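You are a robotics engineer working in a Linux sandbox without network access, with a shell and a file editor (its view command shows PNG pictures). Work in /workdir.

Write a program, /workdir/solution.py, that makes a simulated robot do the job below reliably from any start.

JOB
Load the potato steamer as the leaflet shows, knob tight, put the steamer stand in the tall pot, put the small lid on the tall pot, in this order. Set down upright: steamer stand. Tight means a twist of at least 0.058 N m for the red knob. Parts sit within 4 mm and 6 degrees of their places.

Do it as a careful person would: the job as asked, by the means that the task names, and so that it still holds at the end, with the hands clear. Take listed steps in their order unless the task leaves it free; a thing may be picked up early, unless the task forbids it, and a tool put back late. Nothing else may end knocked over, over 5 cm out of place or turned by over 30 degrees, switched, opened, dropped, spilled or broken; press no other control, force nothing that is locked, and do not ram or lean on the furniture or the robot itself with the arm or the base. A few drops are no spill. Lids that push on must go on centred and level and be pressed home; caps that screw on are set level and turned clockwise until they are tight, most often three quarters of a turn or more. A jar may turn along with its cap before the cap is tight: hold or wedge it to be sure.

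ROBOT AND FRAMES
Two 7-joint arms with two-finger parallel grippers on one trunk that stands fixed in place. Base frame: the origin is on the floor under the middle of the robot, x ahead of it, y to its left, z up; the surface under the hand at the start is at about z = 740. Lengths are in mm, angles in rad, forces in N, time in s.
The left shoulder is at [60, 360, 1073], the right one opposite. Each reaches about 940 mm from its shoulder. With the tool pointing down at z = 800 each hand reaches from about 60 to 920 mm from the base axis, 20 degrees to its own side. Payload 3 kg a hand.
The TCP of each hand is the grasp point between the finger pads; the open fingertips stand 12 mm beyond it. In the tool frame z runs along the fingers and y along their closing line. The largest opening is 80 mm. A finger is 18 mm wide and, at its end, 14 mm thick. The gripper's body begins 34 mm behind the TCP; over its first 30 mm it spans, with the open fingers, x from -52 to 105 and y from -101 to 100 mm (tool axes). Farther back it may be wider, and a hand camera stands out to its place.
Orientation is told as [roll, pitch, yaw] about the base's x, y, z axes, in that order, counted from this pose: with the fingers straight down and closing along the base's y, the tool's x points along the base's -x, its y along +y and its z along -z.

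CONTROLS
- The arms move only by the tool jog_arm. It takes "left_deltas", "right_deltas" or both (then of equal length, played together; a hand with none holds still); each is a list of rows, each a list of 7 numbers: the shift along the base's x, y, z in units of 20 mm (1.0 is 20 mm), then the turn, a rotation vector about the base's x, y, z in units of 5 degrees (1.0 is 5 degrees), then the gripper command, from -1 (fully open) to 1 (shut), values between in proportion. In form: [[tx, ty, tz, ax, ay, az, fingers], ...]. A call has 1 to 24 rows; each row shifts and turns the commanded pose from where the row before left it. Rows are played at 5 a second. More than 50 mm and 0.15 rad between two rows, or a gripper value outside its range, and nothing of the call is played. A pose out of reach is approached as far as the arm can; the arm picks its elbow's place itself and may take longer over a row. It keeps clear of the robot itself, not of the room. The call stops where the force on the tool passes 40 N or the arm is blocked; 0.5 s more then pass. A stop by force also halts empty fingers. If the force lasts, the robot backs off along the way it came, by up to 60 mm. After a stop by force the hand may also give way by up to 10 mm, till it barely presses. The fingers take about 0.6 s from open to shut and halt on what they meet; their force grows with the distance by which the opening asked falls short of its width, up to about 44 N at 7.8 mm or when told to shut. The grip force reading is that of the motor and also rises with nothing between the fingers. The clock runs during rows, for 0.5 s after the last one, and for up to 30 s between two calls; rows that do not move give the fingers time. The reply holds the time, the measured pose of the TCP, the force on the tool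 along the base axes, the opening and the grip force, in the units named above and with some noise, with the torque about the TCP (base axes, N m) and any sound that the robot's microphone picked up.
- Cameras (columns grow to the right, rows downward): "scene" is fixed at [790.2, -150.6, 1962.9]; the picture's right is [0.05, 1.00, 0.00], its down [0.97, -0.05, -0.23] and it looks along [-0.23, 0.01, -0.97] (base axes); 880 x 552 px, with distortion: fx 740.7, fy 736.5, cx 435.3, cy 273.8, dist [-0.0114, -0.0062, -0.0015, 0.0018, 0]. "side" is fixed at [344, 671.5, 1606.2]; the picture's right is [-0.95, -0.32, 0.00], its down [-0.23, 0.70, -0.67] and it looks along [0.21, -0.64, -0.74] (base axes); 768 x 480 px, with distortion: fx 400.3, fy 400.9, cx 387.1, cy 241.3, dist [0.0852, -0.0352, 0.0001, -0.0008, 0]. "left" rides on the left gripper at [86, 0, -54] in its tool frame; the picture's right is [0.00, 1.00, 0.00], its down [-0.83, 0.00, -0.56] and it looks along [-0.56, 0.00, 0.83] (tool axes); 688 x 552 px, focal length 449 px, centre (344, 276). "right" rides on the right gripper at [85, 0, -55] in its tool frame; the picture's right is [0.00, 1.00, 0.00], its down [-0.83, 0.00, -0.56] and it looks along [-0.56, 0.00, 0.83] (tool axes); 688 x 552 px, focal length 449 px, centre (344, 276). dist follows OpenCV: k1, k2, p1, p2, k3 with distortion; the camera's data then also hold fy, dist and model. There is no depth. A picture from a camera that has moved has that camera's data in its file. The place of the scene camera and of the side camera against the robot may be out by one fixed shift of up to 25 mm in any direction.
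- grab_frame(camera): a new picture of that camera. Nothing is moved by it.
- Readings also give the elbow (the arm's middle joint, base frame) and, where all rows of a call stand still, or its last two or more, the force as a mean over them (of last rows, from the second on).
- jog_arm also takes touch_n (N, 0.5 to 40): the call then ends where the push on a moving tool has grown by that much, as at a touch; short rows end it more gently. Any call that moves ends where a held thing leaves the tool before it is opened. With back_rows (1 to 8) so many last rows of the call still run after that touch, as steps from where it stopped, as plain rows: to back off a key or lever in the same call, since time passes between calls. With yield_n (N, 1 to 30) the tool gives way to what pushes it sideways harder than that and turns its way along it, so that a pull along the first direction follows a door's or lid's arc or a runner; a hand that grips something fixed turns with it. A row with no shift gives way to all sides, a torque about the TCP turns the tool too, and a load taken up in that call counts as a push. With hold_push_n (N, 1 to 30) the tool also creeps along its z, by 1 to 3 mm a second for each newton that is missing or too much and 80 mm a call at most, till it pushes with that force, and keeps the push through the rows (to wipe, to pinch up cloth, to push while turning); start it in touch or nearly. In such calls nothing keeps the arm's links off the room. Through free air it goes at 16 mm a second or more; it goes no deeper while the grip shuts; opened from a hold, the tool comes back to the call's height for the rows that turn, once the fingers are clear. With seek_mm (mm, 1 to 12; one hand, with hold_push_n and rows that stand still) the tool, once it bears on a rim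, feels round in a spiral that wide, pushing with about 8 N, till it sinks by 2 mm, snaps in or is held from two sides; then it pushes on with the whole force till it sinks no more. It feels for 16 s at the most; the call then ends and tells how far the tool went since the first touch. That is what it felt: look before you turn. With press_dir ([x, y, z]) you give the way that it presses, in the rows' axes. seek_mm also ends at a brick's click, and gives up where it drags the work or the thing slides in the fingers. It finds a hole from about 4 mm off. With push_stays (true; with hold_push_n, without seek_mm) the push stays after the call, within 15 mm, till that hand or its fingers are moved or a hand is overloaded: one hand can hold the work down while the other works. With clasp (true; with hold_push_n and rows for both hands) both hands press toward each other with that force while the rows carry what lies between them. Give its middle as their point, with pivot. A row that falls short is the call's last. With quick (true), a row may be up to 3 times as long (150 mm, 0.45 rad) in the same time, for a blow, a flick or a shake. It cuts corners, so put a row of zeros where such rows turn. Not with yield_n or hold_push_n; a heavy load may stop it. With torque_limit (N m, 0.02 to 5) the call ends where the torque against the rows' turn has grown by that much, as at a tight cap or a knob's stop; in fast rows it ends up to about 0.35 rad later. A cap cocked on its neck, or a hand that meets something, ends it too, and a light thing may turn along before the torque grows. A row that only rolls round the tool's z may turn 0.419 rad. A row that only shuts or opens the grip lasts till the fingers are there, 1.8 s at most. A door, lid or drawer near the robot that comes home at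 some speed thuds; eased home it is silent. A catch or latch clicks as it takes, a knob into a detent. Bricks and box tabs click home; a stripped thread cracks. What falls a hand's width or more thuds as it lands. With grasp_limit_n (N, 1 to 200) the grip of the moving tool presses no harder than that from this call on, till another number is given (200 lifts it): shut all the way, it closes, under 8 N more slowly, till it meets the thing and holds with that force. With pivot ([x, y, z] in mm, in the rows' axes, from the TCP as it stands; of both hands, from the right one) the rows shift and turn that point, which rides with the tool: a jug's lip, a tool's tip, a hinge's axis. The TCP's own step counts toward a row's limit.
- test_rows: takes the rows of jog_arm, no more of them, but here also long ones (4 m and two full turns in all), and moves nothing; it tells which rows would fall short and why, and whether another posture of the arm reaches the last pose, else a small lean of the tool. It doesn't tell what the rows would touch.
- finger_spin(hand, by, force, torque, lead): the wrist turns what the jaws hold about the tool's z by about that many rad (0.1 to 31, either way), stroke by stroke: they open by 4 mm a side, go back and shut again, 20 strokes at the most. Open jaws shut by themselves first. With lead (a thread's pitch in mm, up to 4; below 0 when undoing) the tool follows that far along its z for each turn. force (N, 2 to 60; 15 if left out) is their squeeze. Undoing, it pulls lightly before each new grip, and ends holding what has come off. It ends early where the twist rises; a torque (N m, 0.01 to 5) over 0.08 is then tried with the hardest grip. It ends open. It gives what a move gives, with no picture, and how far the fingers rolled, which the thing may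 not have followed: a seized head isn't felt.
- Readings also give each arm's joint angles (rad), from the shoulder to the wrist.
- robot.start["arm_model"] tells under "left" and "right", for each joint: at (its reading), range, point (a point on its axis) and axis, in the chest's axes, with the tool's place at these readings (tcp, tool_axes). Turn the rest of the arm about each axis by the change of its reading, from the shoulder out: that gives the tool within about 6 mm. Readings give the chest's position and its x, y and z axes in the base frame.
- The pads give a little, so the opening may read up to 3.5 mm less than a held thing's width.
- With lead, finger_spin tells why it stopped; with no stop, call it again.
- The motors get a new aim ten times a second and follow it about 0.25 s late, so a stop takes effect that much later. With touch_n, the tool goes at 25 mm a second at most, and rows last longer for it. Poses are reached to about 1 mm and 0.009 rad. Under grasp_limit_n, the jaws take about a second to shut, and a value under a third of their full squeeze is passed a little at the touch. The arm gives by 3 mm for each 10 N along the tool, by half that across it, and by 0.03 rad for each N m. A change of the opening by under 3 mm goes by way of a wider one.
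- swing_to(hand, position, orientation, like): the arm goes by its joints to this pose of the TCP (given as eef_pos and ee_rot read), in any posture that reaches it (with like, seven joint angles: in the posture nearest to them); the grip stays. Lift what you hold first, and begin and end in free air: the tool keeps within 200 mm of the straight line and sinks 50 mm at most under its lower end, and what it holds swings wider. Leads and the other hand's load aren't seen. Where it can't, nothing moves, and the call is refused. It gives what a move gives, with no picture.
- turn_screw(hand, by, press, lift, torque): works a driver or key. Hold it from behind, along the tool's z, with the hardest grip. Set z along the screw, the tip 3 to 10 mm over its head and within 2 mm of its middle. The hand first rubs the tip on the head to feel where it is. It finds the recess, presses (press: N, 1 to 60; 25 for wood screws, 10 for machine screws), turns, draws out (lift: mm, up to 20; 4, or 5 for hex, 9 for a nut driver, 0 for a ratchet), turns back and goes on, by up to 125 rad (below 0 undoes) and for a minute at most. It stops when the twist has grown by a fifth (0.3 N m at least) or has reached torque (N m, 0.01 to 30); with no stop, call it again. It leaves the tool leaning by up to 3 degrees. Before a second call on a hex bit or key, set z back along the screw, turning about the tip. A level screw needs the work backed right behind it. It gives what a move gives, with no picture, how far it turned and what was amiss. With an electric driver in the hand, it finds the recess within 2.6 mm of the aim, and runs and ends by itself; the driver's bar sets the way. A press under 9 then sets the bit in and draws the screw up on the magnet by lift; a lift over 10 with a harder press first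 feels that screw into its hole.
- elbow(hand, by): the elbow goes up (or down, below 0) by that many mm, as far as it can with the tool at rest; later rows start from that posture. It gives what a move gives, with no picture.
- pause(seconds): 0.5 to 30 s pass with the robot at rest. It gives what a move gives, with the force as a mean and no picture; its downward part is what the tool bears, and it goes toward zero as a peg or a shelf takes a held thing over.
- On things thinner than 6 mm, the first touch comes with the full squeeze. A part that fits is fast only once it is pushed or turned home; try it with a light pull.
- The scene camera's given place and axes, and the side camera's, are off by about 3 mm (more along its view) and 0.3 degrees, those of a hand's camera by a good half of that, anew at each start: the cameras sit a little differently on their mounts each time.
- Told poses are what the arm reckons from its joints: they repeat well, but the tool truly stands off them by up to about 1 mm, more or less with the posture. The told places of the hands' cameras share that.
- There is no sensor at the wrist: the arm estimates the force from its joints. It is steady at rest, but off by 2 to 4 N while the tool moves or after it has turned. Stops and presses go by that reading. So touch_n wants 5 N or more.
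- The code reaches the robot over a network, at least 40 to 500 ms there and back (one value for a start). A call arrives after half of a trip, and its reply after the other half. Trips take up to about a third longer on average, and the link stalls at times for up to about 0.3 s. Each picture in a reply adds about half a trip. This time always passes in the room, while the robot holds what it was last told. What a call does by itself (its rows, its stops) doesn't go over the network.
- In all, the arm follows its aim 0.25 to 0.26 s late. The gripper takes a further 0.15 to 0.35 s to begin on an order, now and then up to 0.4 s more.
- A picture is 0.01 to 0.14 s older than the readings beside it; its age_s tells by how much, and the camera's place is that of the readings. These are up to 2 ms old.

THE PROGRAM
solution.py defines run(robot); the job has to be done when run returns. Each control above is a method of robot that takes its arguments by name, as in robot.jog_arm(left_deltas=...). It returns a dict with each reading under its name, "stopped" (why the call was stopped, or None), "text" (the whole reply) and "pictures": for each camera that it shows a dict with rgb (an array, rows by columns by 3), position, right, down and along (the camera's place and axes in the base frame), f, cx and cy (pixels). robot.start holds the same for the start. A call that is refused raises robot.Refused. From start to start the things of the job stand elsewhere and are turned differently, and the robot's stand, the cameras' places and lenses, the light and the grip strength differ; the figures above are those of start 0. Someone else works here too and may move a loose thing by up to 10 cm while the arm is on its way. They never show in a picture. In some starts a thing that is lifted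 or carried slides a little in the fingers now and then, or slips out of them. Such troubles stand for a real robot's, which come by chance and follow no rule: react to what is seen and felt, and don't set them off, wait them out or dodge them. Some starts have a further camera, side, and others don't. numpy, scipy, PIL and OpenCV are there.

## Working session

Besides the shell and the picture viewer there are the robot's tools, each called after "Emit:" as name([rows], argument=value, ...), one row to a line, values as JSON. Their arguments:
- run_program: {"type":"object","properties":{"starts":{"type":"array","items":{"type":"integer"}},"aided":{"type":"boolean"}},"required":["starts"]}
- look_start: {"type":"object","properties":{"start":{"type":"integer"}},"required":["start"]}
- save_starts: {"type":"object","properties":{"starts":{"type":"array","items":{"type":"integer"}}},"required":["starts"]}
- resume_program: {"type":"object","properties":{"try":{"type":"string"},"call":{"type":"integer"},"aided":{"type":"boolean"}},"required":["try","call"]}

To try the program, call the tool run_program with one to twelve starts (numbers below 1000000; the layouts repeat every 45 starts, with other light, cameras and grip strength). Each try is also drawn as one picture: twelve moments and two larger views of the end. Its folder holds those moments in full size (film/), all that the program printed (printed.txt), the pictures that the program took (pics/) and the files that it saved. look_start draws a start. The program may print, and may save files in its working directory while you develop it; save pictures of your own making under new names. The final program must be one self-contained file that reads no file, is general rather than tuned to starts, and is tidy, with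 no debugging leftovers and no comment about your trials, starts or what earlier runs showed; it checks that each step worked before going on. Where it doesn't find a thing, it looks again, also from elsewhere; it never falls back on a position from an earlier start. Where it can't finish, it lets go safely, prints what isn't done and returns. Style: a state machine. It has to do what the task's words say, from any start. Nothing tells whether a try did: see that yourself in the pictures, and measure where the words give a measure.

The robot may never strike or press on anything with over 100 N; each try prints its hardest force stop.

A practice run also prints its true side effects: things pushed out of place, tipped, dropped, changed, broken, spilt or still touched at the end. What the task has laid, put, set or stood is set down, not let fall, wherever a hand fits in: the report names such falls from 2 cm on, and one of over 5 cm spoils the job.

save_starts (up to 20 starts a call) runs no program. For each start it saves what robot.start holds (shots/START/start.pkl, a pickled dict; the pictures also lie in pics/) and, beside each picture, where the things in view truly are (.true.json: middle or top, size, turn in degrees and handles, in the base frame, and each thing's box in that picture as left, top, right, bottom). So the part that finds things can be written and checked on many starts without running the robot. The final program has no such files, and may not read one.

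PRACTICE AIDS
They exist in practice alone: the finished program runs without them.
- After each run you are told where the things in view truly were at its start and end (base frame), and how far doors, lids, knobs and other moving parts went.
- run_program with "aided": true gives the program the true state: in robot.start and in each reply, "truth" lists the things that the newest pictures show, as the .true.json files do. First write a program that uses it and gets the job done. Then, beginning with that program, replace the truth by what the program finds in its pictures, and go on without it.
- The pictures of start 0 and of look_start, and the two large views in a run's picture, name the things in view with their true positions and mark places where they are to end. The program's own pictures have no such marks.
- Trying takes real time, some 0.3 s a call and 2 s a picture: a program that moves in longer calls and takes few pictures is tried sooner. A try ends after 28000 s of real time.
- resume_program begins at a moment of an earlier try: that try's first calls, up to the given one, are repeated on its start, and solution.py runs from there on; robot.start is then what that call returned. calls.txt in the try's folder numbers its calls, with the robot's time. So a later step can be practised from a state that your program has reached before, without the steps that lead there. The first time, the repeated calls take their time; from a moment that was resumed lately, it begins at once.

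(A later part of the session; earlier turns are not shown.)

View /workdir/v/a.png

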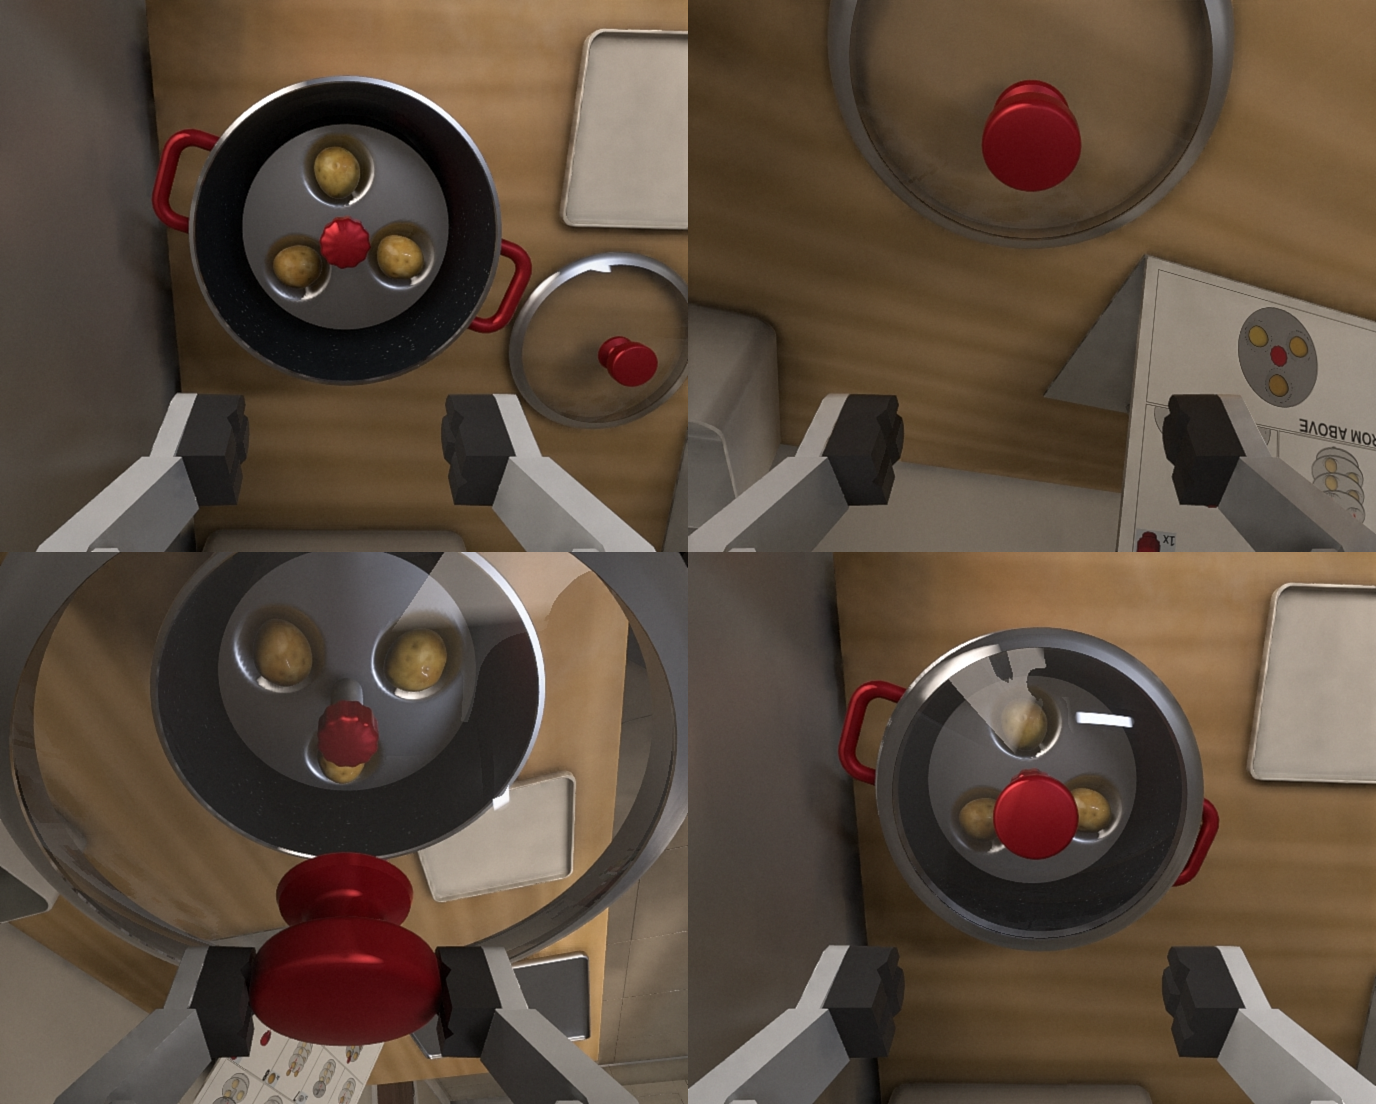

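```bash
cd /workdir; cat dev/p3_plan.py
```

```text
# -------------------------------------------------------------------- planning
# A pose is [x, y, z, roll, tilt, yaw]; its yaw runs on past half a turn, as the wrist does.
# An obstacle is an upright post: x, y, radius, top, and how far it is drawn out both ways along y.
# The hand is a set of balls: x, y, z, radius.

SIDE = {"left": 1, "right": -1}
SHOULDER = {hand: np.array([60.0, 360.0 * side, 1073.0]) for hand, side in SIDE.items()}
UPPER_ARM, FOREARM, FOREARM_KINK, WRIST_OFFSET, HAND_LENGTH = 326.6, 392.8, 12.1, 88.0, 207.0
SPIN_MIDDLE, SPIN_LIMIT = -45.0, 164.0
UPRIGHT_REACH, LEANING_REACH = 765.0, 825.0
WRIST_RADII = (60.0, 53.0, 60.0, 33.0)
YAWS = np.arange(-260, 261, 10)
WIDE_OPEN, FINGERTIP, FINGER_WIDTH, FINGER_THICKNESS = 80.0, 12.0, 18.0, 14.0
HAND_ROOM = 52.0
AWKWARD, BARRED = 8.0, 100.0
FAR = 1e4

HAND_BALLS = np.array([
    *((side * x, y, z, 10)
      for side, y, (x, z) in product((-1, 1), range(-90, 91, 12), ((10, -44), (14, -66), (19, -92), (22, -119)))),
    *product((-42, -30), (-11, 0, 11), (-53, -68, -85), [10]),
    *product((89, 105), (-5, 5), (-68, -82), [10]),
    *((x, y, 0.44 * x - 128, 8) for x in range(30, 86, 9) for y in (-5, 5)),
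    *((x, y, -108, 10) for x, y, _ in 36 * heading(np.arange(0, 360, 20))),
    (0, 0, -140, 46), (0, 0, -180, 48), (0, 0, -225, 52),
], float)


def finger_balls(opening):
    """The room that the fingers sweep between this opening and a held thing."""
    return np.array([(x, side * y, z, 5.0)
                     for side, x, (z, back) in product((-1, 1), (-4, 4), ((7, 9), (-4, 12), (-16, 18), (-28, 24)))
                     for y in np.linspace(18, opening / 2 + back, 3)])


def tool_axes(poses):
    return turn("xyz", poses[..., 3:]) * (-1, 1, -1)


def pose_at(point, tilt, yaw, place_in_tool=(0, 0, 0), roll=0):
    """Pose(s) with the given attitude that have the point at a place in the tool's axes."""
    poses = np.stack(np.broadcast_arrays(*point, roll, tilt, yaw), axis=-1).astype(float)
    poses[..., :3] -= tool_axes(poses) @ place_in_tool
    return poses


def raised(poses, by):
    return poses + (0, 0, by, 0, 0, 0)


def at_z(pose, z):
    return raised(pose, z - pose[2])


def bearing(hand, points):
    span = points[..., :3] - SHOULDER[hand]
    return np.degrees(np.arctan2(span[..., 1], span[..., 0]))


def excess(value, easy, limit):
    """A cost: nothing up to the easy value, 1 at the limit, barred beyond it."""
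    share = np.maximum((value - easy) / (limit - easy), 0)
    return share ** 2 + BARRED * (share > 1)


def posture(hand, poses):
    """The arm's strain in each pose, with its elbow up, and the middles of its wrist's balls."""
    axes = tool_axes(poses)
    back, fingers = -axes[..., 0], axes[..., 2]
    root = poses[:, :3] - HAND_LENGTH * fingers
    forearm = heading(bearing(hand, root))
    for _ in range(6):
        across = unit(forearm - dot(forearm, fingers) * fingers)
        wrist = root - WRIST_OFFSET * across
        span = wrist - SHOULDER[hand]
        reach = np.linalg.norm(span, axis=1, keepdims=True)
        corner = np.arccos(np.clip((FOREARM ** 2 + reach ** 2 - UPPER_ARM ** 2) / (2 * FOREARM * reach), -1, 1))
        pitch = np.arcsin(span[:, 2:] / reach) - corner - np.radians(FOREARM_KINK)
        outward = heading(bearing(hand, wrist))
        forearm = outward * np.cos(pitch) + UP * np.sin(pitch)
    hinge = unit(np.cross(forearm, fingers))
    bend = np.degrees(np.arccos(np.clip(dot(forearm, fingers), -1, 1)))
    roll = np.degrees(np.arccos(np.clip(dot(hinge, np.cross(UP, outward)), -1, 1)))
    about = poses[:, 5:] - bearing(hand, wrist)[:, None]
    spin = SIDE[hand] * (about + wrap(np.degrees(np.arctan2(dot(back, hinge), dot(back, across))) - about))
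    strain = (excess(reach, 660, 712) + excess(reach, 310, 230) + excess(bend, 55, 18) + excess(bend, 140, 172)
              + excess(roll, 45, 105) + excess(abs(spin - SPIN_MIDDLE), SPIN_LIMIT - 45, SPIN_LIMIT - 10))
    bulge = wrist - SIDE[hand] * 75 * hinge
    return strain[:, 0], np.stack([wrist, bulge, wrist - 110 * forearm, bulge - 110 * forearm], axis=1)


def within_reach(hand, poses):
    """Poses in free air, shifted to or from the shoulder where the arm would be stretched or folded up."""
    span = posture(hand, np.atleast_2d(poses))[1][:, 0] - SHOULDER[hand]
    level = np.linalg.norm(span[:, :2], axis=1, keepdims=True)
    least, most = (np.sqrt(np.maximum(reach ** 2 - span[:, 2:] ** 2, 0)) for reach in (250, 700))
    shift = span[:, :2] * (np.clip(level, least, most) / level - 1)
    return poses + np.pad(shift, ((0, 0), (0, 4))).reshape(poses.shape)


def overreach(places):
    """By how much a stand is too far off for one of the hands to turn its knob, or for the right one to lift it."""
    left, right = (apart(places, SHOULDER[hand]) for hand in HANDS)
    return np.maximum(np.minimum(left, right) - UPRIGHT_REACH, right - LEANING_REACH)


def crowding(middles, radii, posts):
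    """For each post and pose: 0 if all balls are well clear of it, 1 at a touch, more inside."""
    shares = [np.zeros(len(middles))]
    for x, y, radius, top, stretch in posts:
        beside = np.hypot(middles[..., 0] - x, np.maximum(abs(middles[..., 1] - y) - stretch, 0)) - radius
        gap = np.hypot(np.maximum(beside, 0), np.maximum(middles[..., 2] - top, 0)) - radii
        shares.append(np.maximum(1 - gap / (4 + 0.8 * radii), 0).max(axis=1))
    return np.array(shares)


def pose_costs(hand, poses, posts, opening=WIDE_OPEN, rims=()):
    """What each pose costs in strain and in nearness to obstacles."""
    cost, wrist = posture(hand, poses)
    usable = cost < BARRED
    if usable.any():
        balls = np.vstack([finger_balls(opening), HAND_BALLS])
        middles = poses[usable, None, :3] + balls[:, :3] @ tool_axes(poses[usable]).transpose(0, 2, 1)
        middles, radii = np.hstack([middles, wrist[usable]]), np.r_[balls[:, 3], WRIST_RADII]
        near = apart(posts[:, None], poses).min(axis=1) - posts[:, 2] - posts[:, 4] < 300
        cost[usable] += 3 * excess(crowding(middles, radii, posts[near]), 0, 1.1).sum(axis=0)
        cost[usable] += 2 * crowding(middles, radii, rims).max(axis=0) ** 2
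    return cost


@dataclass
class Spot:
    """Where the hand takes or leaves a thing.

    The point lies at a depth along the fingers, or under it if the fingertips would pass the floor.
    """
    point: np.ndarray
    depth: float
    opening: float
    posts: np.ndarray
    rims: np.ndarray = ()
    floor: float = 0.0
    roll: float = 0.0

    def pose(self, tilt, yaw):
        corner = (FINGER_WIDTH / 2, self.opening / 2 + FINGER_THICKNESS, FINGERTIP - self.depth)
        tips = self.point[2] - abs(turn("xy", (self.roll, tilt))[2]) @ corner
        return raised(pose_at(self.point, tilt, yaw, (0, 0, self.depth), self.roll), max(self.floor - tips, 0))

    def costs(self, hand, tilt, yaws):
        poses = self.pose(tilt, yaws)
        return (pose_costs(hand, poses, self.posts, self.opening, self.rims) + posture(hand, raised(poses, 150))[0]
                + excess(-SIDE[hand] * self.point[1], 0, 260))


@dataclass
class Plan:
    cost: float
    hand: str
    take: np.ndarray
    leave: np.ndarray
    opening: float


def cheapest(plans):
    return min(plans, key=lambda plan: plan.cost)


def plan_transfer(source, target, tilts, starts, failed, twist=0.0, period=10, lean=0, top=UP):
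    """The best hand and poses to take a thing and to leave it, turned by twist (mod period) and tipped by lean.

    tilts: the favourite first. starts: the present pose of each hand that may be used.
    failed: plans that came to nothing; others like them are shunned.
    top: where the thing's top points; the tipping has to bring it up.
    """
    turns = YAWS[None, :] - YAWS[:, None]
    astray = np.linalg.norm(top[:2]) + np.sign(lean) * heading(YAWS) @ top > 0.02
    turning = 0.002 * abs(turns + twist) + BARRED * ((turns % period != 0) | astray[:, None])
    plans = []
    for (hand, start), tilt in product(starts.items(), tilts):
        stay = (apart(start, source.point) < 30) & (abs(start[4] - tilt) < 2) & (abs(start[5] - YAWS) < 2)
        taking = source.costs(hand, tilt, YAWS) + 0.001 * abs(YAWS - start[5]) - 0.4 * stay
        for plan in failed:
            if plan.hand == hand and plan.take[4] == tilt and apart(plan.take, source.point) < 15:
                taking += 3 * (abs(plan.take[5] - YAWS) < 25)
        total = taking[:, None] + target.costs(hand, tilt + lean, YAWS + twist) + turning + 0.02 * abs(tilt - tilts[0])
        take, leave = np.unravel_index(np.argmin(total), total.shape)
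        plans.append(Plan(total[take, leave], hand, source.pose(tilt, YAWS[take]),
                          target.pose(tilt + lean, YAWS[leave] + twist), source.opening))
    return cheapest(plans)


def plan_look(hand, yaw, point, distance, posts):
    """A pose of about that yaw whose camera looks steeply down at the point."""
    tilts, yaws = np.array(list(product((30, 20, 10, 0, -10), yaw + np.arange(-180, 181, 15)))).T
    poses = pose_at(point, tilts, yaws, CAMERA_PLACE + distance * unit(CAMERA_AXES[2] - 0.07 * CAMERA_AXES[1]))
    return poses[np.argmin(pose_costs(hand, poses, posts) + 0.01 * abs(yaws - yaw) - 0.03 * tilts)]


def plan_way(hand, start, goal, height, posts):
    """Up, and across at a safe height to above the goal; with upright fingers between where that is easier."""
    first, last = at_z(start, max(height, start[2])), at_z(goal, max(height, goal[2]))
    count = int(max(np.linalg.norm((last - first)[:3]) / 40, np.linalg.norm((last - first)[3:]) / 7)) + 2
    direct = np.linspace(first, last, count)
    upright = direct.copy()
    upright[:, 4] = np.interp(np.linspace(0, 3, count), range(4), (first[4], 0, 0, last[4]))
    direct, upright = within_reach(hand, direct), within_reach(hand, upright)
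    return upright if pose_costs(hand, direct, posts).mean() > pose_costs(hand, upright, posts).mean() + 0.3 else direct


def plan_nearer_place(place, posts, covered):
    """A free place for the stand, as far within reach as is of use, with a free way to it; else its own."""
    radii = np.r_[np.maximum(posts[:, 2], HAND_ROOM) + PLATE_RADIUS, np.full(len(covered), FOOT_RADIUS)]
    middles = np.vstack([posts[:, :2], covered[:, :2]])

    def room(point):
        return (apart(point, middles) - radii).min()

    places = place + np.multiply.outer(np.arange(15, 121, 7.5), heading(np.arange(100, 261, 10))).reshape(-1, 3)
    free = [other for other in places if room(other) > 8 and room((place + other) / 2) > min(room(place), 0)]
    return min([place, *free], key=lambda other: max(overreach(other), -35) + apart(other, place) / 5)


class Scene:
    """What is known of the things on the table."""

    def __init__(self):
        self.stand = self.knob = self.pot = self.lid = None
        self.plates, self.potatoes, self.empty_cups = [], [], []
        self.tiers, self.knob_set = 0, False
        self.back, self.middle, self.wall = 590.0, 0.0, -520.0

    def widen(self):
        """The leaflet stands behind the farthest part, and the wall beyond the pot."""
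        small = [thing for thing in self.potatoes + [self.knob] if thing and thing.seen_twice]
        for things, room in (([self.stand], 150), (self.plates, 85), (small, 30)):
            self.back = max([self.back] + [thing.place[0] + room for thing in things if thing])
        if self.stand and not self.middle:
            self.middle = self.stand.place[1]
        if self.pot:
            self.wall = min(self.wall, self.pot.place[1] - 140)

    def posts(self, *without, tiers=None):
        tiers = tiers or self.tiers
        stack = [(ROD_WIDTH / 2, ROD_TOP), (HUB_WIDTH / 2, tier_foot(tiers + 1)),
                 (PLATE_RADIUS, max(tier_foot(tiers) + 9, 3))]
        if self.knob_set:
            stack.append((KNOB_WIDTH / 2, tier_foot(TIERS + 1) + 2 * KNOB_MIDDLE))
        shapes = [
            ([self.stand], stack),
            (self.plates, [(PLATE_RADIUS, PLATE_DISC + 3), (HUB_WIDTH / 2, HUB_TOP)]),
            (self.potatoes + [self.knob], [(POTATO_RADIUS + 1, 12)]),
            ([self.pot], [(POT_RADIUS, POT_TOP)]),
            ([self.lid], [(LID_RADIUS, 12), (75, 30), (LID_KNOB_WIDTH / 2, LID_KNOB_MIDDLE + 6)]),
        ]
        posts = [(*thing.place[:2], radius, thing.place[2] + top, 0)
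                 for things, shape in shapes for thing in things if thing and thing not in without
                 for radius, top in shape]
        if self.pot:
            corners = self.pot.place + (HANDLE_REACH - 10) * heading(self.pot.yaw + np.array([-9, 9, 171, 189]))
            posts += [(x, y, 19, z + HANDLE_HEIGHT + 5, 0) for x, y, z in corners]
        leaflet = [(self.back + 15 + 0.64 * z, self.middle + 120, 15, TABLE_Z + z, 230) for z in range(10, 251, 40)]
        wall = [(500, self.wall - FAR, FAR, FAR, 0)]
        return np.array(posts + leaflet + wall)


# ---------------------------------------------------------------------- moving

TRAVEL_Z, POT_ROOM = 955.0, 330.0
MM_PER_DEGREE = 5.6
SOFT_FORCE, FULL_FORCE = 6.0, 200.0
ELBOW_PLAY = np.radians(18)


class Arms:
    """Both arms, with their grippers and cameras."""

    def __init__(self, robot, scene):
        self.robot, self.scene = robot, scene
        self.readings = dict(robot.start)
        self.opening = dict.fromkeys(HANDS, WIDE_OPEN)
        self.held_width = dict.fromkeys(HANDS, 0.0)
        self.camera_error = dict.fromkeys(HANDS, np.zeros(6))

    def gap(self, hand):
        return self.readings[hand + "_finger_gap"]

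    def twist(self, hand):
        return self.readings[hand + "_wrist_torque"][2]

    def pose(self, hand):
        pose = np.r_[self.readings[hand + "_eef_pos"], np.degrees(self.readings[hand + "_ee_rot"])]
        about = bearing(hand, pose) + SIDE[hand] * np.degrees(self.readings[hand + "_joint angles"][6])
        pose[5] = about + wrap(pose[5] - about)
        return pose

    def rest(self, seconds=0.5):
        self.note(self.robot.pause(seconds=seconds))

    def look(self, hand):
        self.rest()
        picture = self.robot.grab_frame(camera=hand)["pictures"][hand]
        return View(picture, self.pose(hand)[:3], self.gap(hand), self.camera_error[hand])

    def row(self, hand, shift=(0, 0, 0), spin=(0, 0, 0)):
        return np.r_[np.divide(shift, 20), np.divide(spin, 5), 1 - self.opening[hand] / 40].round(4).tolist()

    def rows(self, hand, way, stride=45.0):
        """Rows that lead through these poses, by at most a stride each."""
        rows, here = [], self.pose(hand)
        for goal in way:
            count = max(np.linalg.norm((goal - here)[:3]), MM_PER_DEGREE * np.linalg.norm((goal - here)[3:])) / stride
            for there in np.linspace(here, goal, int(np.ceil(count - 1e-6)) + 1)[1:]:
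                spin = Rotation.from_matrix(tool_axes(there) @ tool_axes(here).T).as_rotvec(degrees=True)
                rows.append(self.row(hand, (there - here)[:3], spin))
                here = there
        return rows

    def note(self, reply):
        """Take in the reply to a move. Tells whether a touch that was asked for ended it."""
        self.readings.update(reply)
        for hand in HANDS:
            if self.gap(hand) < 0.6 * self.held_width[hand] - 1:
                self.held_width[hand] = 0.0
                raise Setback("the thing slipped out of the fingers")
        stop = reply["stopped"]
        if stop and "as was asked" not in stop and ("left the tool" not in stop or any(self.held_width.values())):
            raise Setback(stop)
        if "out of reach" in reply["text"]:
            raise Setback("a pose is out of reach")
        return bool(stop)

    def play(self, rows, **options):
        """Play rows, given for each hand. Tells whether a touch ended them."""
        count = max(map(len, rows.values()))
        rows = {hand: own + [self.row(hand)] * (count - len(own)) for hand, own in rows.items()}
        for first in range(0, count, 24):
            deltas = {hand + "_deltas": own[first:first + 24] for hand, own in rows.items()}
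            if self.note(self.robot.jog_arm(**deltas, **options)):
                return True
        return False

    def move(self, ways, stride=45.0):
        """Lead each named hand through its poses, and make sure that it got there."""
        self.play({hand: self.rows(hand, way, stride) for hand, way in ways.items()})
        for hand, way in ways.items():
            miss = self.pose(hand) - way[-1]
            if np.linalg.norm(miss[:3]) > 12 or abs(miss[3:]).max() > 4:
                raise Setback(f"the {hand} hand fell short of its pose")

    def straighten(self, hand):
        """The elbow drifts aside as the arm moves about; bring it back over the arm."""
        pose, joints = self.pose(hand), np.array(self.readings[hand + "_joint angles"])
        if abs(joints[2]) > ELBOW_PLAY:
            swing = -SIDE[hand] * np.radians(bearing(hand, posture(hand, pose[None])[1][0, 0]))
            joints[:3] = swing, joints[1] * np.cos(joints[0] - swing), 0
            with suppress(self.robot.Refused):
                self.note(self.robot.swing_to(hand=hand, position=pose[:3].tolist(), like=joints.tolist(),
                                              orientation=list(self.readings[hand + "_ee_rot"])))

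    def travel(self, hand, goal, height=TRAVEL_Z, stride=45.0):
        """Up, across and down. Near the pot, which someone may have shifted, the hand feels its way down."""
        here = self.pose(hand)
        if apart(here, goal) > 12 or abs(here - goal)[3:].max() > 6:
            self.move({hand: plan_way(hand, here, goal, height, self.scene.posts())}, stride)
            self.straighten(hand)
        pot = self.scene.pot
        if pot and apart(goal, pot.place) < POT_ROOM and goal[2] < min(self.pose(hand)[2] - 5, TABLE_Z + POT_TOP):
            if self.feel(hand, goal, 12, 6):
                raise Setback("the hand met something on its way down")
        elif abs(self.pose(hand) - goal).max() > 2:
            self.move({hand: [goal]}, stride)

    def feel(self, hand, goal, force=8.0, stride=4.0):
        """Go slowly towards a pose until something is touched."""
        return self.play({hand: self.rows(hand, [goal], stride)}, touch_n=force)

    def grip(self, hand, width, force=FULL_FORCE):
        self.opening[hand] = 0.0
        self.play({hand: [self.row(hand)] * 2}, grasp_limit_n=force)
        if abs(self.gap(hand) - width) > max(0.2 * width, 2.5):
            raise Setback(f"the fingers shut to {self.gap(hand):.0f} mm, not {width:.0f} mm")
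        self.held_width[hand] = width

    def let_go(self, hand, opening, height=0.0):
        """Open the fingers, at first only so far that they still guide the thing; then rise to a height."""
        rows, here = [], self.pose(hand)
        way = [raised(here, 30), within_reach(hand, at_z(here, max(height, here[2] + 30)))] if height else []
        if height and self.held_width[hand]:
            self.opening[hand] = self.gap(hand) + 3.3
            rows = [self.row(hand)] * 6
        self.opening[hand], self.held_width[hand] = opening, 0.0
        self.play({hand: rows + [self.row(hand)] * 3 + self.rows(hand, way)})
```

```bash
cd /workdir; cat dev/p9_debug.py | cut -c1-220; grep -n "TAKE_LID" -A60 runs/044_start176/log.txt | cut -c1-230 | tail -75
```

```text
# ---- development logger (not part of the final program)
import pickle, time, traceback, sys
np.set_printoptions(precision=1, suppress=True, linewidth=200)
LOG = open("log.txt", "w")
G = dict(n=0, state="", truth=[], job=None)
def log(*a):
    t = G["job"].arms.readings["t"] if G["job"] else 0
    print(f"{t:6.1f}", *a, file=LOG); LOG.flush()
_step = Job.step
def step(self, state):
    G["job"] = self; G["state"] = state.name
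    log("==", state.name, self.progress())
    r = _step(self, state)
    if r is State.RECOVER: log("SETBACK")
    return r
Job.step = step
_sb = Setback.__init__
def sb(self, *a): log("!!", *a); _sb(self, *a)
Setback.__init__ = sb
def look(self, hand):
    self.rest()
    r = self.robot.grab_frame(camera=hand); p = dict(r["pictures"][hand]); G["truth"] = r.get("truth") or []
    j = G["job"]
    q = dict(p, truth=G["truth"], cam=hand, error=self.camera_error[hand], read={k: v for k, v in self.readings.items() if k not in ("pictures", "truth", "arm_model")},
             tiers=j.scene.tiers, stand=j.scene.stand and (j.scene.stand.place, j.scene.stand.yaw), held=j.held and (j.held.place, j.held.axes), wood=j.wood.get(hand))
    del q["rgb"]; q["jpg"] = cv2.imencode(".png", np.asarray(p["rgb"]))[1]
    pickle.dump(q, open(f"p{G['n']:03d}_{G['state']}.pkl", "wb")); log("look", G["n"], hand); G["n"] += 1
    st = [t for t in G["truth"] if "stand" in t["name"]]
    if st and G["state"].startswith(("INSPECT", "TIGHT")):
        c = np.array(st[0]["centre"])
        log("  truth", [(t["name"].split()[-1], *t["centre"], t["yaw"], t["tilt"]) for t in G["truth"] if apart(t["centre"], c) < 75])
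    return View(p, self.pose(hand)[:3], self.gap(hand), self.camera_error[hand])
Arms.look = look
_play = Arms.play
def play(self, rows, **o):
    try: return _play(self, rows, **o)
    finally:
        R = self.readings
        for h in rows: log("  ", sys._getframe(1).f_code.co_name, h[0], len(rows[h]), self.pose(h), "F", R[h + "_wrist_force"], R[h + "_wrist_torque"][2], "gap", R[h + "_finger_gap"], R[h + "_grasp_force"], np.degrees(R[
        for k in [k for k in R if "sound" in k or "reach" in k or "hear" in k]: del R[k]
Arms.play = play
def wrapfind(fn, key):
    f = globals()[fn]
    def g(view, near, reach, *a, **k):
        out = f(view, near, reach, *a, **k)
        if reach < 200:
            T = [t for t in G["truth"] if key in t["name"]]
            log("  ", fn, np.array(near), [(o.place, round(float(o.score), 2), round(o.yaw, 1), round(o.slant, 1), "err", o.place[:2] - min(T, key=lambda t: apart(t["centre"], o.place))["centre"][:2] if T else "") for o 
        return out
    globals()[fn] = g
for fn, key in [("find_plates", "plate"), ("find_bare_stand", "stand"), ("find_pot", "tall"), ("find_lid", "lid"), ("find_knobs", "knob"), ("find_potatoes", "scrub")]: wrapfind(fn, key)
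_rc = read_cups
def read_cups(view, stand, tiers):
    out = _rc(view, stand, tiers); log("   cups", [(s[:2], p and (p.place - s)[:2], p and round(float(p.score), 2)) for s, p in out]); return out
_mh = Job.measure_held_plate
def mh(self, view):
    a = self.held; _mh(self, view); b = self.held
    log("   held", a.place, "->", b.place, Rotation.from_matrix(b.axes @ a.axes.T).as_rotvec(degrees=True), round(b.score, 2))
Job.measure_held_plate = mh
_tk = Job.take
def tk(self, *a, **k):
    _tk(self, *a, **k); log("   plan", self.plan)
Job.take = tk
_ts = Job.take_stock
def ts(self, *a):
    t = time.process_time(); m = _ts(self, *a); s = self.scene
    log("   stock", m, round(time.process_time() - t, 1), s.back, s.tiers, [(p.place[:2].round(), round(float(p.score), 2)) for p in [s.stand, s.pot, s.lid, s.knob] + s.plates + s.potatoes if p], self.arms.camera_error);
Job.take_stock = ts
_kh = Job.knob_height
def kh(self, view):
    z = _kh(self, view); log("   knob z", round(z, 1), "tcp", view.tcp); return z
Job.knob_height = kh

def enc(x):
    if isinstance(x, (Thing, Plan, Scene)): return ("@", type(x).__name__, {k: enc(v) for k, v in vars(x).items()})
    if type(x) in (list, tuple): return type(x)(enc(v) for v in x)
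    return x
def dec(x):
    if type(x) is tuple and len(x) == 3 and isinstance(x[0], str) and x[0] == "@":
        o = object.__new__(globals()[x[1]]); vars(o).update({k: dec(v) for k, v in x[2].items()}); return o
    if type(x) in (list, tuple): return type(x)(dec(v) for v in x)
    return x
class Counting:
    def __init__(self, r): self._r = r
    def __getattr__(self, k):
        a = getattr(self._r, k)
        if k in ("start", "Refused"): return a
        def f(*p, **q): G["calls"] += 1; return a(*p, **q)
        return f
G["calls"] = 0; STATES = []; RESUME = None
_st2 = Job.step
def st2(self, state):
    global RESUME
    if RESUME:
        S = RESUME; RESUME = None; state = State[S["state"]]; G["calls"] = S["calls"]; G["n"] = S["n"]
        vars(self).update({k: dec(v) for k, v in S["job"].items()}); vars(self.arms).update(S["arms"]); self.arms.scene = self.scene
    STATES.append(pickle.dumps(dict(state=state.name, calls=G["calls"], n=G["n"], t=self.arms.readings["t"], job={k: enc(v) for k, v in vars(self).items() if k not in ("robot", "arms")},
                       arms={k: v for k, v in vars(self.arms).items() if k not in ("robot", "scene", "readings")})))
    pickle.dump(STATES, open("states.pkl", "wb"))
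    try: return _st2(self, state)
    except Exception: log("!! CRASH", traceback.format_exc()); raise
Job.step = st2
def run(robot): Job(Counting(robot)).run()
974-1365.8 look 134 right
975-1365.8    find_pot [ 853.7 -440.4  739.9] [(array([ 853.8, -435.4,  739.9]), 0.74, np.float64(150.0), np.float64(0.0), 'err', array([-3.2,  5.6]))]
976-1367.6    move r 4 [ 852.4 -434.5  981.3   -0.3  -31.8  -49.8] F [1.6, 0.4, -3.3] -0.23 gap 40.7 45.4 [  6  41 -11  80 -25  41  65]  
977-1369.7    feel r 7 [ 852.3 -435.3  965.4    0.1  -31.9  -50.1] F [-0.5, -0.9, -4.0] -0.07 gap 40.7 45.0 [  6  42 -12  80 -25  39  66] stopped in row 7 (right hand): the force on the tool changed by as much as was asked; the co
978-1372.8    let_go r 11 [ 852.4 -433.8 1020.5    0.2  -31.9  -50.1] F [0.3, 1.3, -2.4] -0.13 gap 61.9 0.0 [  6  39 -11  78 -24  45  63]  
979-1372.8 == INSPECT_LID (3, 0, True, True)
980-1375.0    move r 8 [ 773.  -436.1 1075.7    0.2  -10.2    0.2] F [-3.6, 1.0, 0.4] 0.2 gap 61.9 0.0 [-15  25  10  87  -4  59  -4]  
981-1376.1 look 135 right
982-1376.1   truth [('stand', 854.0, -441.0, 823.0, -134.0, 0), ('plate', 854.0, -441.0, 827.0, -178.0, 0), ('potato', 816.0, -422.0, 781.0, 167.0, 0), ('potato', 859.0, -484.0, 864.0, -95.0, 27), ('potato', 889.0, -418.0, 781.0, 
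983-1376.1    find_lid [ 853.8 -435.4  902. ] [(array([ 857.2, -437.4,  901.6]), 0.73, np.float64(-0.0), np.float64(0.6), 'err', array([ 3.2, -0.4]))]
984:1376.1 == TAKE_LID (3, 0, True, True)
985-1378.7    move r 8 [ 855.5 -436.2 1090.7   -0.2  -31.8  -49.9] F [-0.7, 0.9, -1.6] 0.08 gap 61.9 0.1 [  5  36  -8  72 -23  53  59]  
986-1379.7 look 136 right
987-1379.7    find_lid [ 857.2 -437.4  901.6] [(array([ 855.4, -433.3,  901.1]), 0.46, np.float64(-0.3), np.float64(1.1), 'err', array([1.4, 3.7]))]
988-1380.7    move r 1 [ 853.9 -432.9 1090.7   -0.2  -32.3  -49.8] F [-0.1, 0.8, 1.2] 0.05 gap 61.9 0.0 [  5  36  -9  73 -24  52  60]  
989-1382.2    move r 5 [ 853.5 -432.2  982.5    0.3  -31.8  -50.2] F [-2.8, 1.9, -1.7] 0.05 gap 61.9 0.0 [  6  41 -10  79 -26  41  66]  
990-1383.8    feel r 5 [ 852.9 -432.4  960.5   -0.1  -32.2  -50. ] F [1.8, -0.7, 1.5] 0.04 gap 61.9 0.1 [  6  43 -11  80 -27  39  67]  
991-1385.2    grip r 2 [ 852.9 -433.4  961.3    0.   -32.1  -50.2] F [0.3, -2.2, 2.4] 0.03 gap 41.0 45.1 [  6  43 -11  80 -27  39  67]  
992-1385.2    plan Plan(cost=np.float64(-0.09053594855752045), hand='right', take=array([ 853.5, -432.6,  960.7,    0. ,  -32. ,  -50. ]), leave=array([ 852.8, -434.2,  961.5,    0. ,  -32. ,  -50. ]), opening=62)
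993-1385.2 == SET_LID (3, 0, True, True)
994-1387.5    move r 8 [ 791.3 -359.9 1061.2   -0.2  -32.1  -49.6] F [2.7, 0.4, -1.1] -0.06 gap 41.0 45.2 [ 12  25  -9  93 -31  47  72]  
995-1388.6 look 137 right
996-1388.6    find_pot [ 853.8 -435.4  739.9] [(array([ 854.3, -434.5,  739.9]), 0.71, np.float64(140.0), np.float64(0.0), 'err', array([-3.7,  6.5]))]
997-1390.2    move r 4 [ 853.1 -434.3  981.6    0.1  -31.8  -50.3] F [0.8, -1.6, -1.1] -0.13 gap 41.0 44.6 [  5  41  -9  79 -27  41  66]  
998-1392.5    feel r 7 [ 852.5 -433.6  961.4    0.1  -32.2  -49.8] F [0.0, 1.7, -3.5] 0.15 gap 41.0 45.0 [  5  42 -10  80 -28  39  68] stopped in row 7 (right hand): the force on the tool changed by as much as was asked; the comma
999-1395.8    let_go r 11 [ 852.5 -432.9 1019.7    0.   -32.1  -49.7] F [0.7, 1.5, -1.5] -0.05 gap 61.9 0.0 [  5  38  -9  78 -26  45  64]  
1000-1395.8 == INSPECT_LID (3, 0, True, True)
1001-1398.2    move r 8 [ 774.  -434.2 1076.     0.1  -10.2   -0.2] F [-2.9, 2.2, 1.5] 0.27 gap 61.9 0.1 [-16  25  12  87  -5  59  -3]  
1002-1399.2 look 138 right
1003-1399.2   truth [('stand', 855.0, -441.0, 823.0, -134.0, 0), ('plate', 855.0, -440.0, 827.0, -178.0, 0), ('potato', 817.0, -422.0, 781.0, 167.0, 0), ('potato', 860.0, -484.0, 864.0, -95.0, 28), ('potato', 890.0, -417.0, 781.0,
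1004-1399.2    find_lid [ 854.3 -434.5  902. ] [(array([ 858.3, -437.3,  901.3]), 0.73, np.float64(-0.1), np.float64(0.7), 'err', array([ 3.3, -0.3]))]
1005:1399.2 == TAKE_LID (3, 0, True, True)
1006-1401.6    move r 8 [ 856.  -436.9 1091.1   -0.2  -31.8  -50.1] F [0.6, -2.0, -0.1] -0.02 gap 61.9 0.0 [  3  36  -7  71 -24  54  60]  
1007-1402.7 look 139 right
1008-1402.7    find_lid [ 858.3 -437.3  901.3] [(array([ 856.6, -432.9,  900.9]), 0.45, np.float64(-0.2), np.float64(1.0), 'err', array([1.6, 4.1]))]
1009-1403.7    move r 1 [ 854.9 -432.2 1090.3   -0.2  -31.9  -49.9] F [1.2, -0.9, 0.0] 0.07 gap 61.9 0.1 [  4  36  -7  72 -25  53  60]  
1010-1405.2    move r 5 [ 854.4 -431.9  982.6   -0.1  -32.   -49.9] F [0.8, 0.2, 0.4] 0.21 gap 61.9 0.0 [  5  41  -9  79 -27  42  66]  
1011-1406.8    feel r 5 [ 854.8 -432.1  960.1    0.4  -31.9  -50.2] F [-1.3, -1.1, -0.8] 0.05 gap 61.9 0.1 [  5  43  -9  80 -27  39  68]  
1012-1408.6    grip r 2 [ 855.2 -433.2  960.     0.5  -31.9  -50.2] F [-3.0, -3.0, 0.1] 0.03 gap 41.0 44.8 [  5  43  -9  79 -27  39  67]  
1013-1408.6    plan Plan(cost=np.float64(-0.08509979078998431), hand='right', take=array([ 854.7, -432.1,  960.5,    0. ,  -32. ,  -50. ]), leave=array([ 853.2, -433.3,  961.5,    0. ,  -32. ,  -50. ]), opening=62)
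1014-1408.6 == SET_LID (3, 0, True, True)
1015-1410.8    move r 8 [ 791.4 -358.8 1061.7   -0.5  -32.1  -49.7] F [2.4, -0.2, -3.2] -0.42 gap 41.0 44.7 [ 11  25  -7  93 -32  48  73]  
1016-1411.9 look 140 right
1017-1411.9    find_pot [ 854.3 -434.5  739.9] [(array([ 855.7, -433.7,  739.9]), 0.73, np.float64(140.0), np.float64(0.0), 'err', array([-3.3,  6.3]))]
1018-1413.6    move r 4 [ 854.8 -433.   981.8    0.1  -32.1  -50. ] F [1.3, 1.0, -3.7] -0.2 gap 41.0 44.6 [  4  41  -8  79 -28  42  67]  
1019-1415.9    feel r 7 [ 854.9 -432.9  960.5    0.3  -32.1  -50.2] F [-2.6, -2.6, -1.2] 0.02 gap 41.0 44.7 [  4  43  -9  80 -28  39  68] stopped in row 7 (right hand): the force on the tool changed by as much as was asked; the co
1020-1419.1    let_go r 11 [ 854.9 -431.7 1019.5    0.2  -32.1  -50.1] F [0.1, -2.0, 0.7] -0.1 gap 61.9 0.0 [  4  39  -8  78 -27  45  65]  
1021-1419.1 == INSPECT_LID (3, 0, True, True)
1022-1421.2    move r 8 [ 774.3 -434.1 1075.6   -0.3   -9.8    0.1] F [-4.9, 0.6, 0.9] 0.03 gap 61.9 0.0 [-17  25  13  86  -6  59  -3]  
1023-1422.3 look 141 right
1024-1422.3   truth [('stand', 856.0, -440.0, 823.0, -134.0, 0), ('plate', 856.0, -440.0, 827.0, -178.0, 0), ('potato', 819.0, -421.0, 781.0, 167.0, 0), ('potato', 861.0, -483.0, 864.0, -95.0, 29), ('potato', 892.0, -417.0, 781.0,
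1025-1422.3    find_lid [ 855.7 -433.7  902. ] [(array([ 856.5, -434.4,  906. ]), 0.72, np.float64(0.5), np.float64(1.5), 'err', array([0.5, 1.6]))]
1026:1422.3 == TAKE_LID (3, 0, True, True)
1027-1424.8    move r 8 [ 857.3 -433.2 1096.4    0.3  -32.   -50.2] F [-0.4, -0.8, 1.3] 0.01 gap 61.9 0.0 [  3  36  -6  71 -25  54  60]  
1028-1425.9 look 142 right
1029-1425.9    find_lid [ 856.5 -434.4  906. ] [(array([ 852.7, -430. ,  906.7]), 0.44, np.float64(-0.2), np.float64(2.0), 'err', array([-3.3,  6. ]))]
1030-1426.9    move r 1 [ 850.5 -430.7 1094.9   -0.3  -32.1  -50.2] F [-3.1, -2.2, 2.1] 0.15 gap 61.9 0.1 [  3  35  -6  73 -26  54  61]  
1031-1428.6    move r 5 [ 850.3 -430.5  988.4    0.2  -32.1  -50. ] F [-2.3, -3.4, -0.3] 0.13 gap 61.9 0.1 [  4  40  -8  80 -28  42  67]  
1032-1430.1    feel r 5 [ 850.3 -430.9  967.     0.2  -32.1  -50. ] F [1.2, 1.7, 0.4] -0.04 gap 61.9 0.2 [  4  41  -8  81 -29  40  68]  
1033-1431.5    grip r 2 [ 850.6 -430.4  966.8   -0.4  -32.1  -49.6] F [2.1, -0.3, 0.4] -0.1 gap 40.3 45.0 [  3  41  -6  80 -31  41  69]  
1034-1431.5    plan Plan(cost=np.float64(-0.0954063533873078), hand='right', take=array([ 850.4, -430.3,  966.2,    0. ,  -32. ,  -50. ]), leave=array([ 854.7, -432.5,  961.5,    0. ,  -32. ,  -50. ]), opening=62)
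1035-1431.5 == SET_LID (3, 0, True, True)
1036-1433.7    move r 8 [ 792.4 -359.1 1061.4    0.2  -31.8  -50.3] F [1.5, 2.0, -3.7] -0.03 gap 40.3 44.9 [  9  25  -6  93 -32  48  73]  
1037-1434.7 look 143 right
1038-1434.7    find_pot [ 855.7 -433.7  739.9] [(array([ 855.9, -434. ,  739.9]), 0.71, np.float64(135.0), np.float64(0.0), 'err', array([-3.1,  6. ]))]
1039-1436.4    move r 4 [ 854.5 -432.9  982.    -0.1  -31.9  -49.9] F [0.2, 2.3, -3.6] -0.17 gap 40.3 44.8 [  3  41  -7  79 -29  42  67]  
1040-1438.6    feel r 7 [ 855.2 -432.2  962.7   -0.1  -32.   -49.9] F [0.7, -0.8, 2.2] 0.1 gap 40.3 45.1 [  3  43  -7  79 -29  41  68] stopped in row 7 (right hand): the force on the tool changed by as much as was asked; the comma
1041-1441.8    let_go r 11 [ 855.1 -432.8 1019.1   -0.1  -31.9  -49.8] F [0.9, 0.4, 1.2] 0.09 gap 62.3 0.0 [  3  39  -7  77 -28  46  65]  
1042-1441.8 == INSPECT_LID (3, 0, True, True)
1043-1443.9    move r 8 [ 775.2 -434.  1076.4    0.4  -10.2   -0.2] F [-1.6, 1.5, 2.7] 0.14 gap 62.3 0.0 [-18  25  15  86  -6  59  -3]  
1044-1445.0 look 144 right
1045-1445.0   truth [('stand', 856.0, -440.0, 823.0, -134.0, 0), ('plate', 856.0, -440.0, 827.0, -179.0, 0), ('potato', 818.0, -421.0, 781.0, 167.0, 0), ('potato', 861.0, -483.0, 864.0, -95.0, 29), ('potato', 892.0, -417.0, 781.0,
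1046-1445.0    find_lid [ 855.9 -434.   902. ] [(array([ 861.6, -438.6,  901.4]), 0.83, np.float64(0.1), np.float64(1.0), 'err', array([0.6, 0.4]))]
1047-1445.0 == FINISH (3, 0, True, True)
1048-1448.3    move r 12 [ 389.4 -345.5 1299.3   -0.3   -0.3    0.2] F [-2.5, 1.2, 4.2] 0.29 gap 62.3 0.0 [-17 -39  12 120   8  98  -7]  
```

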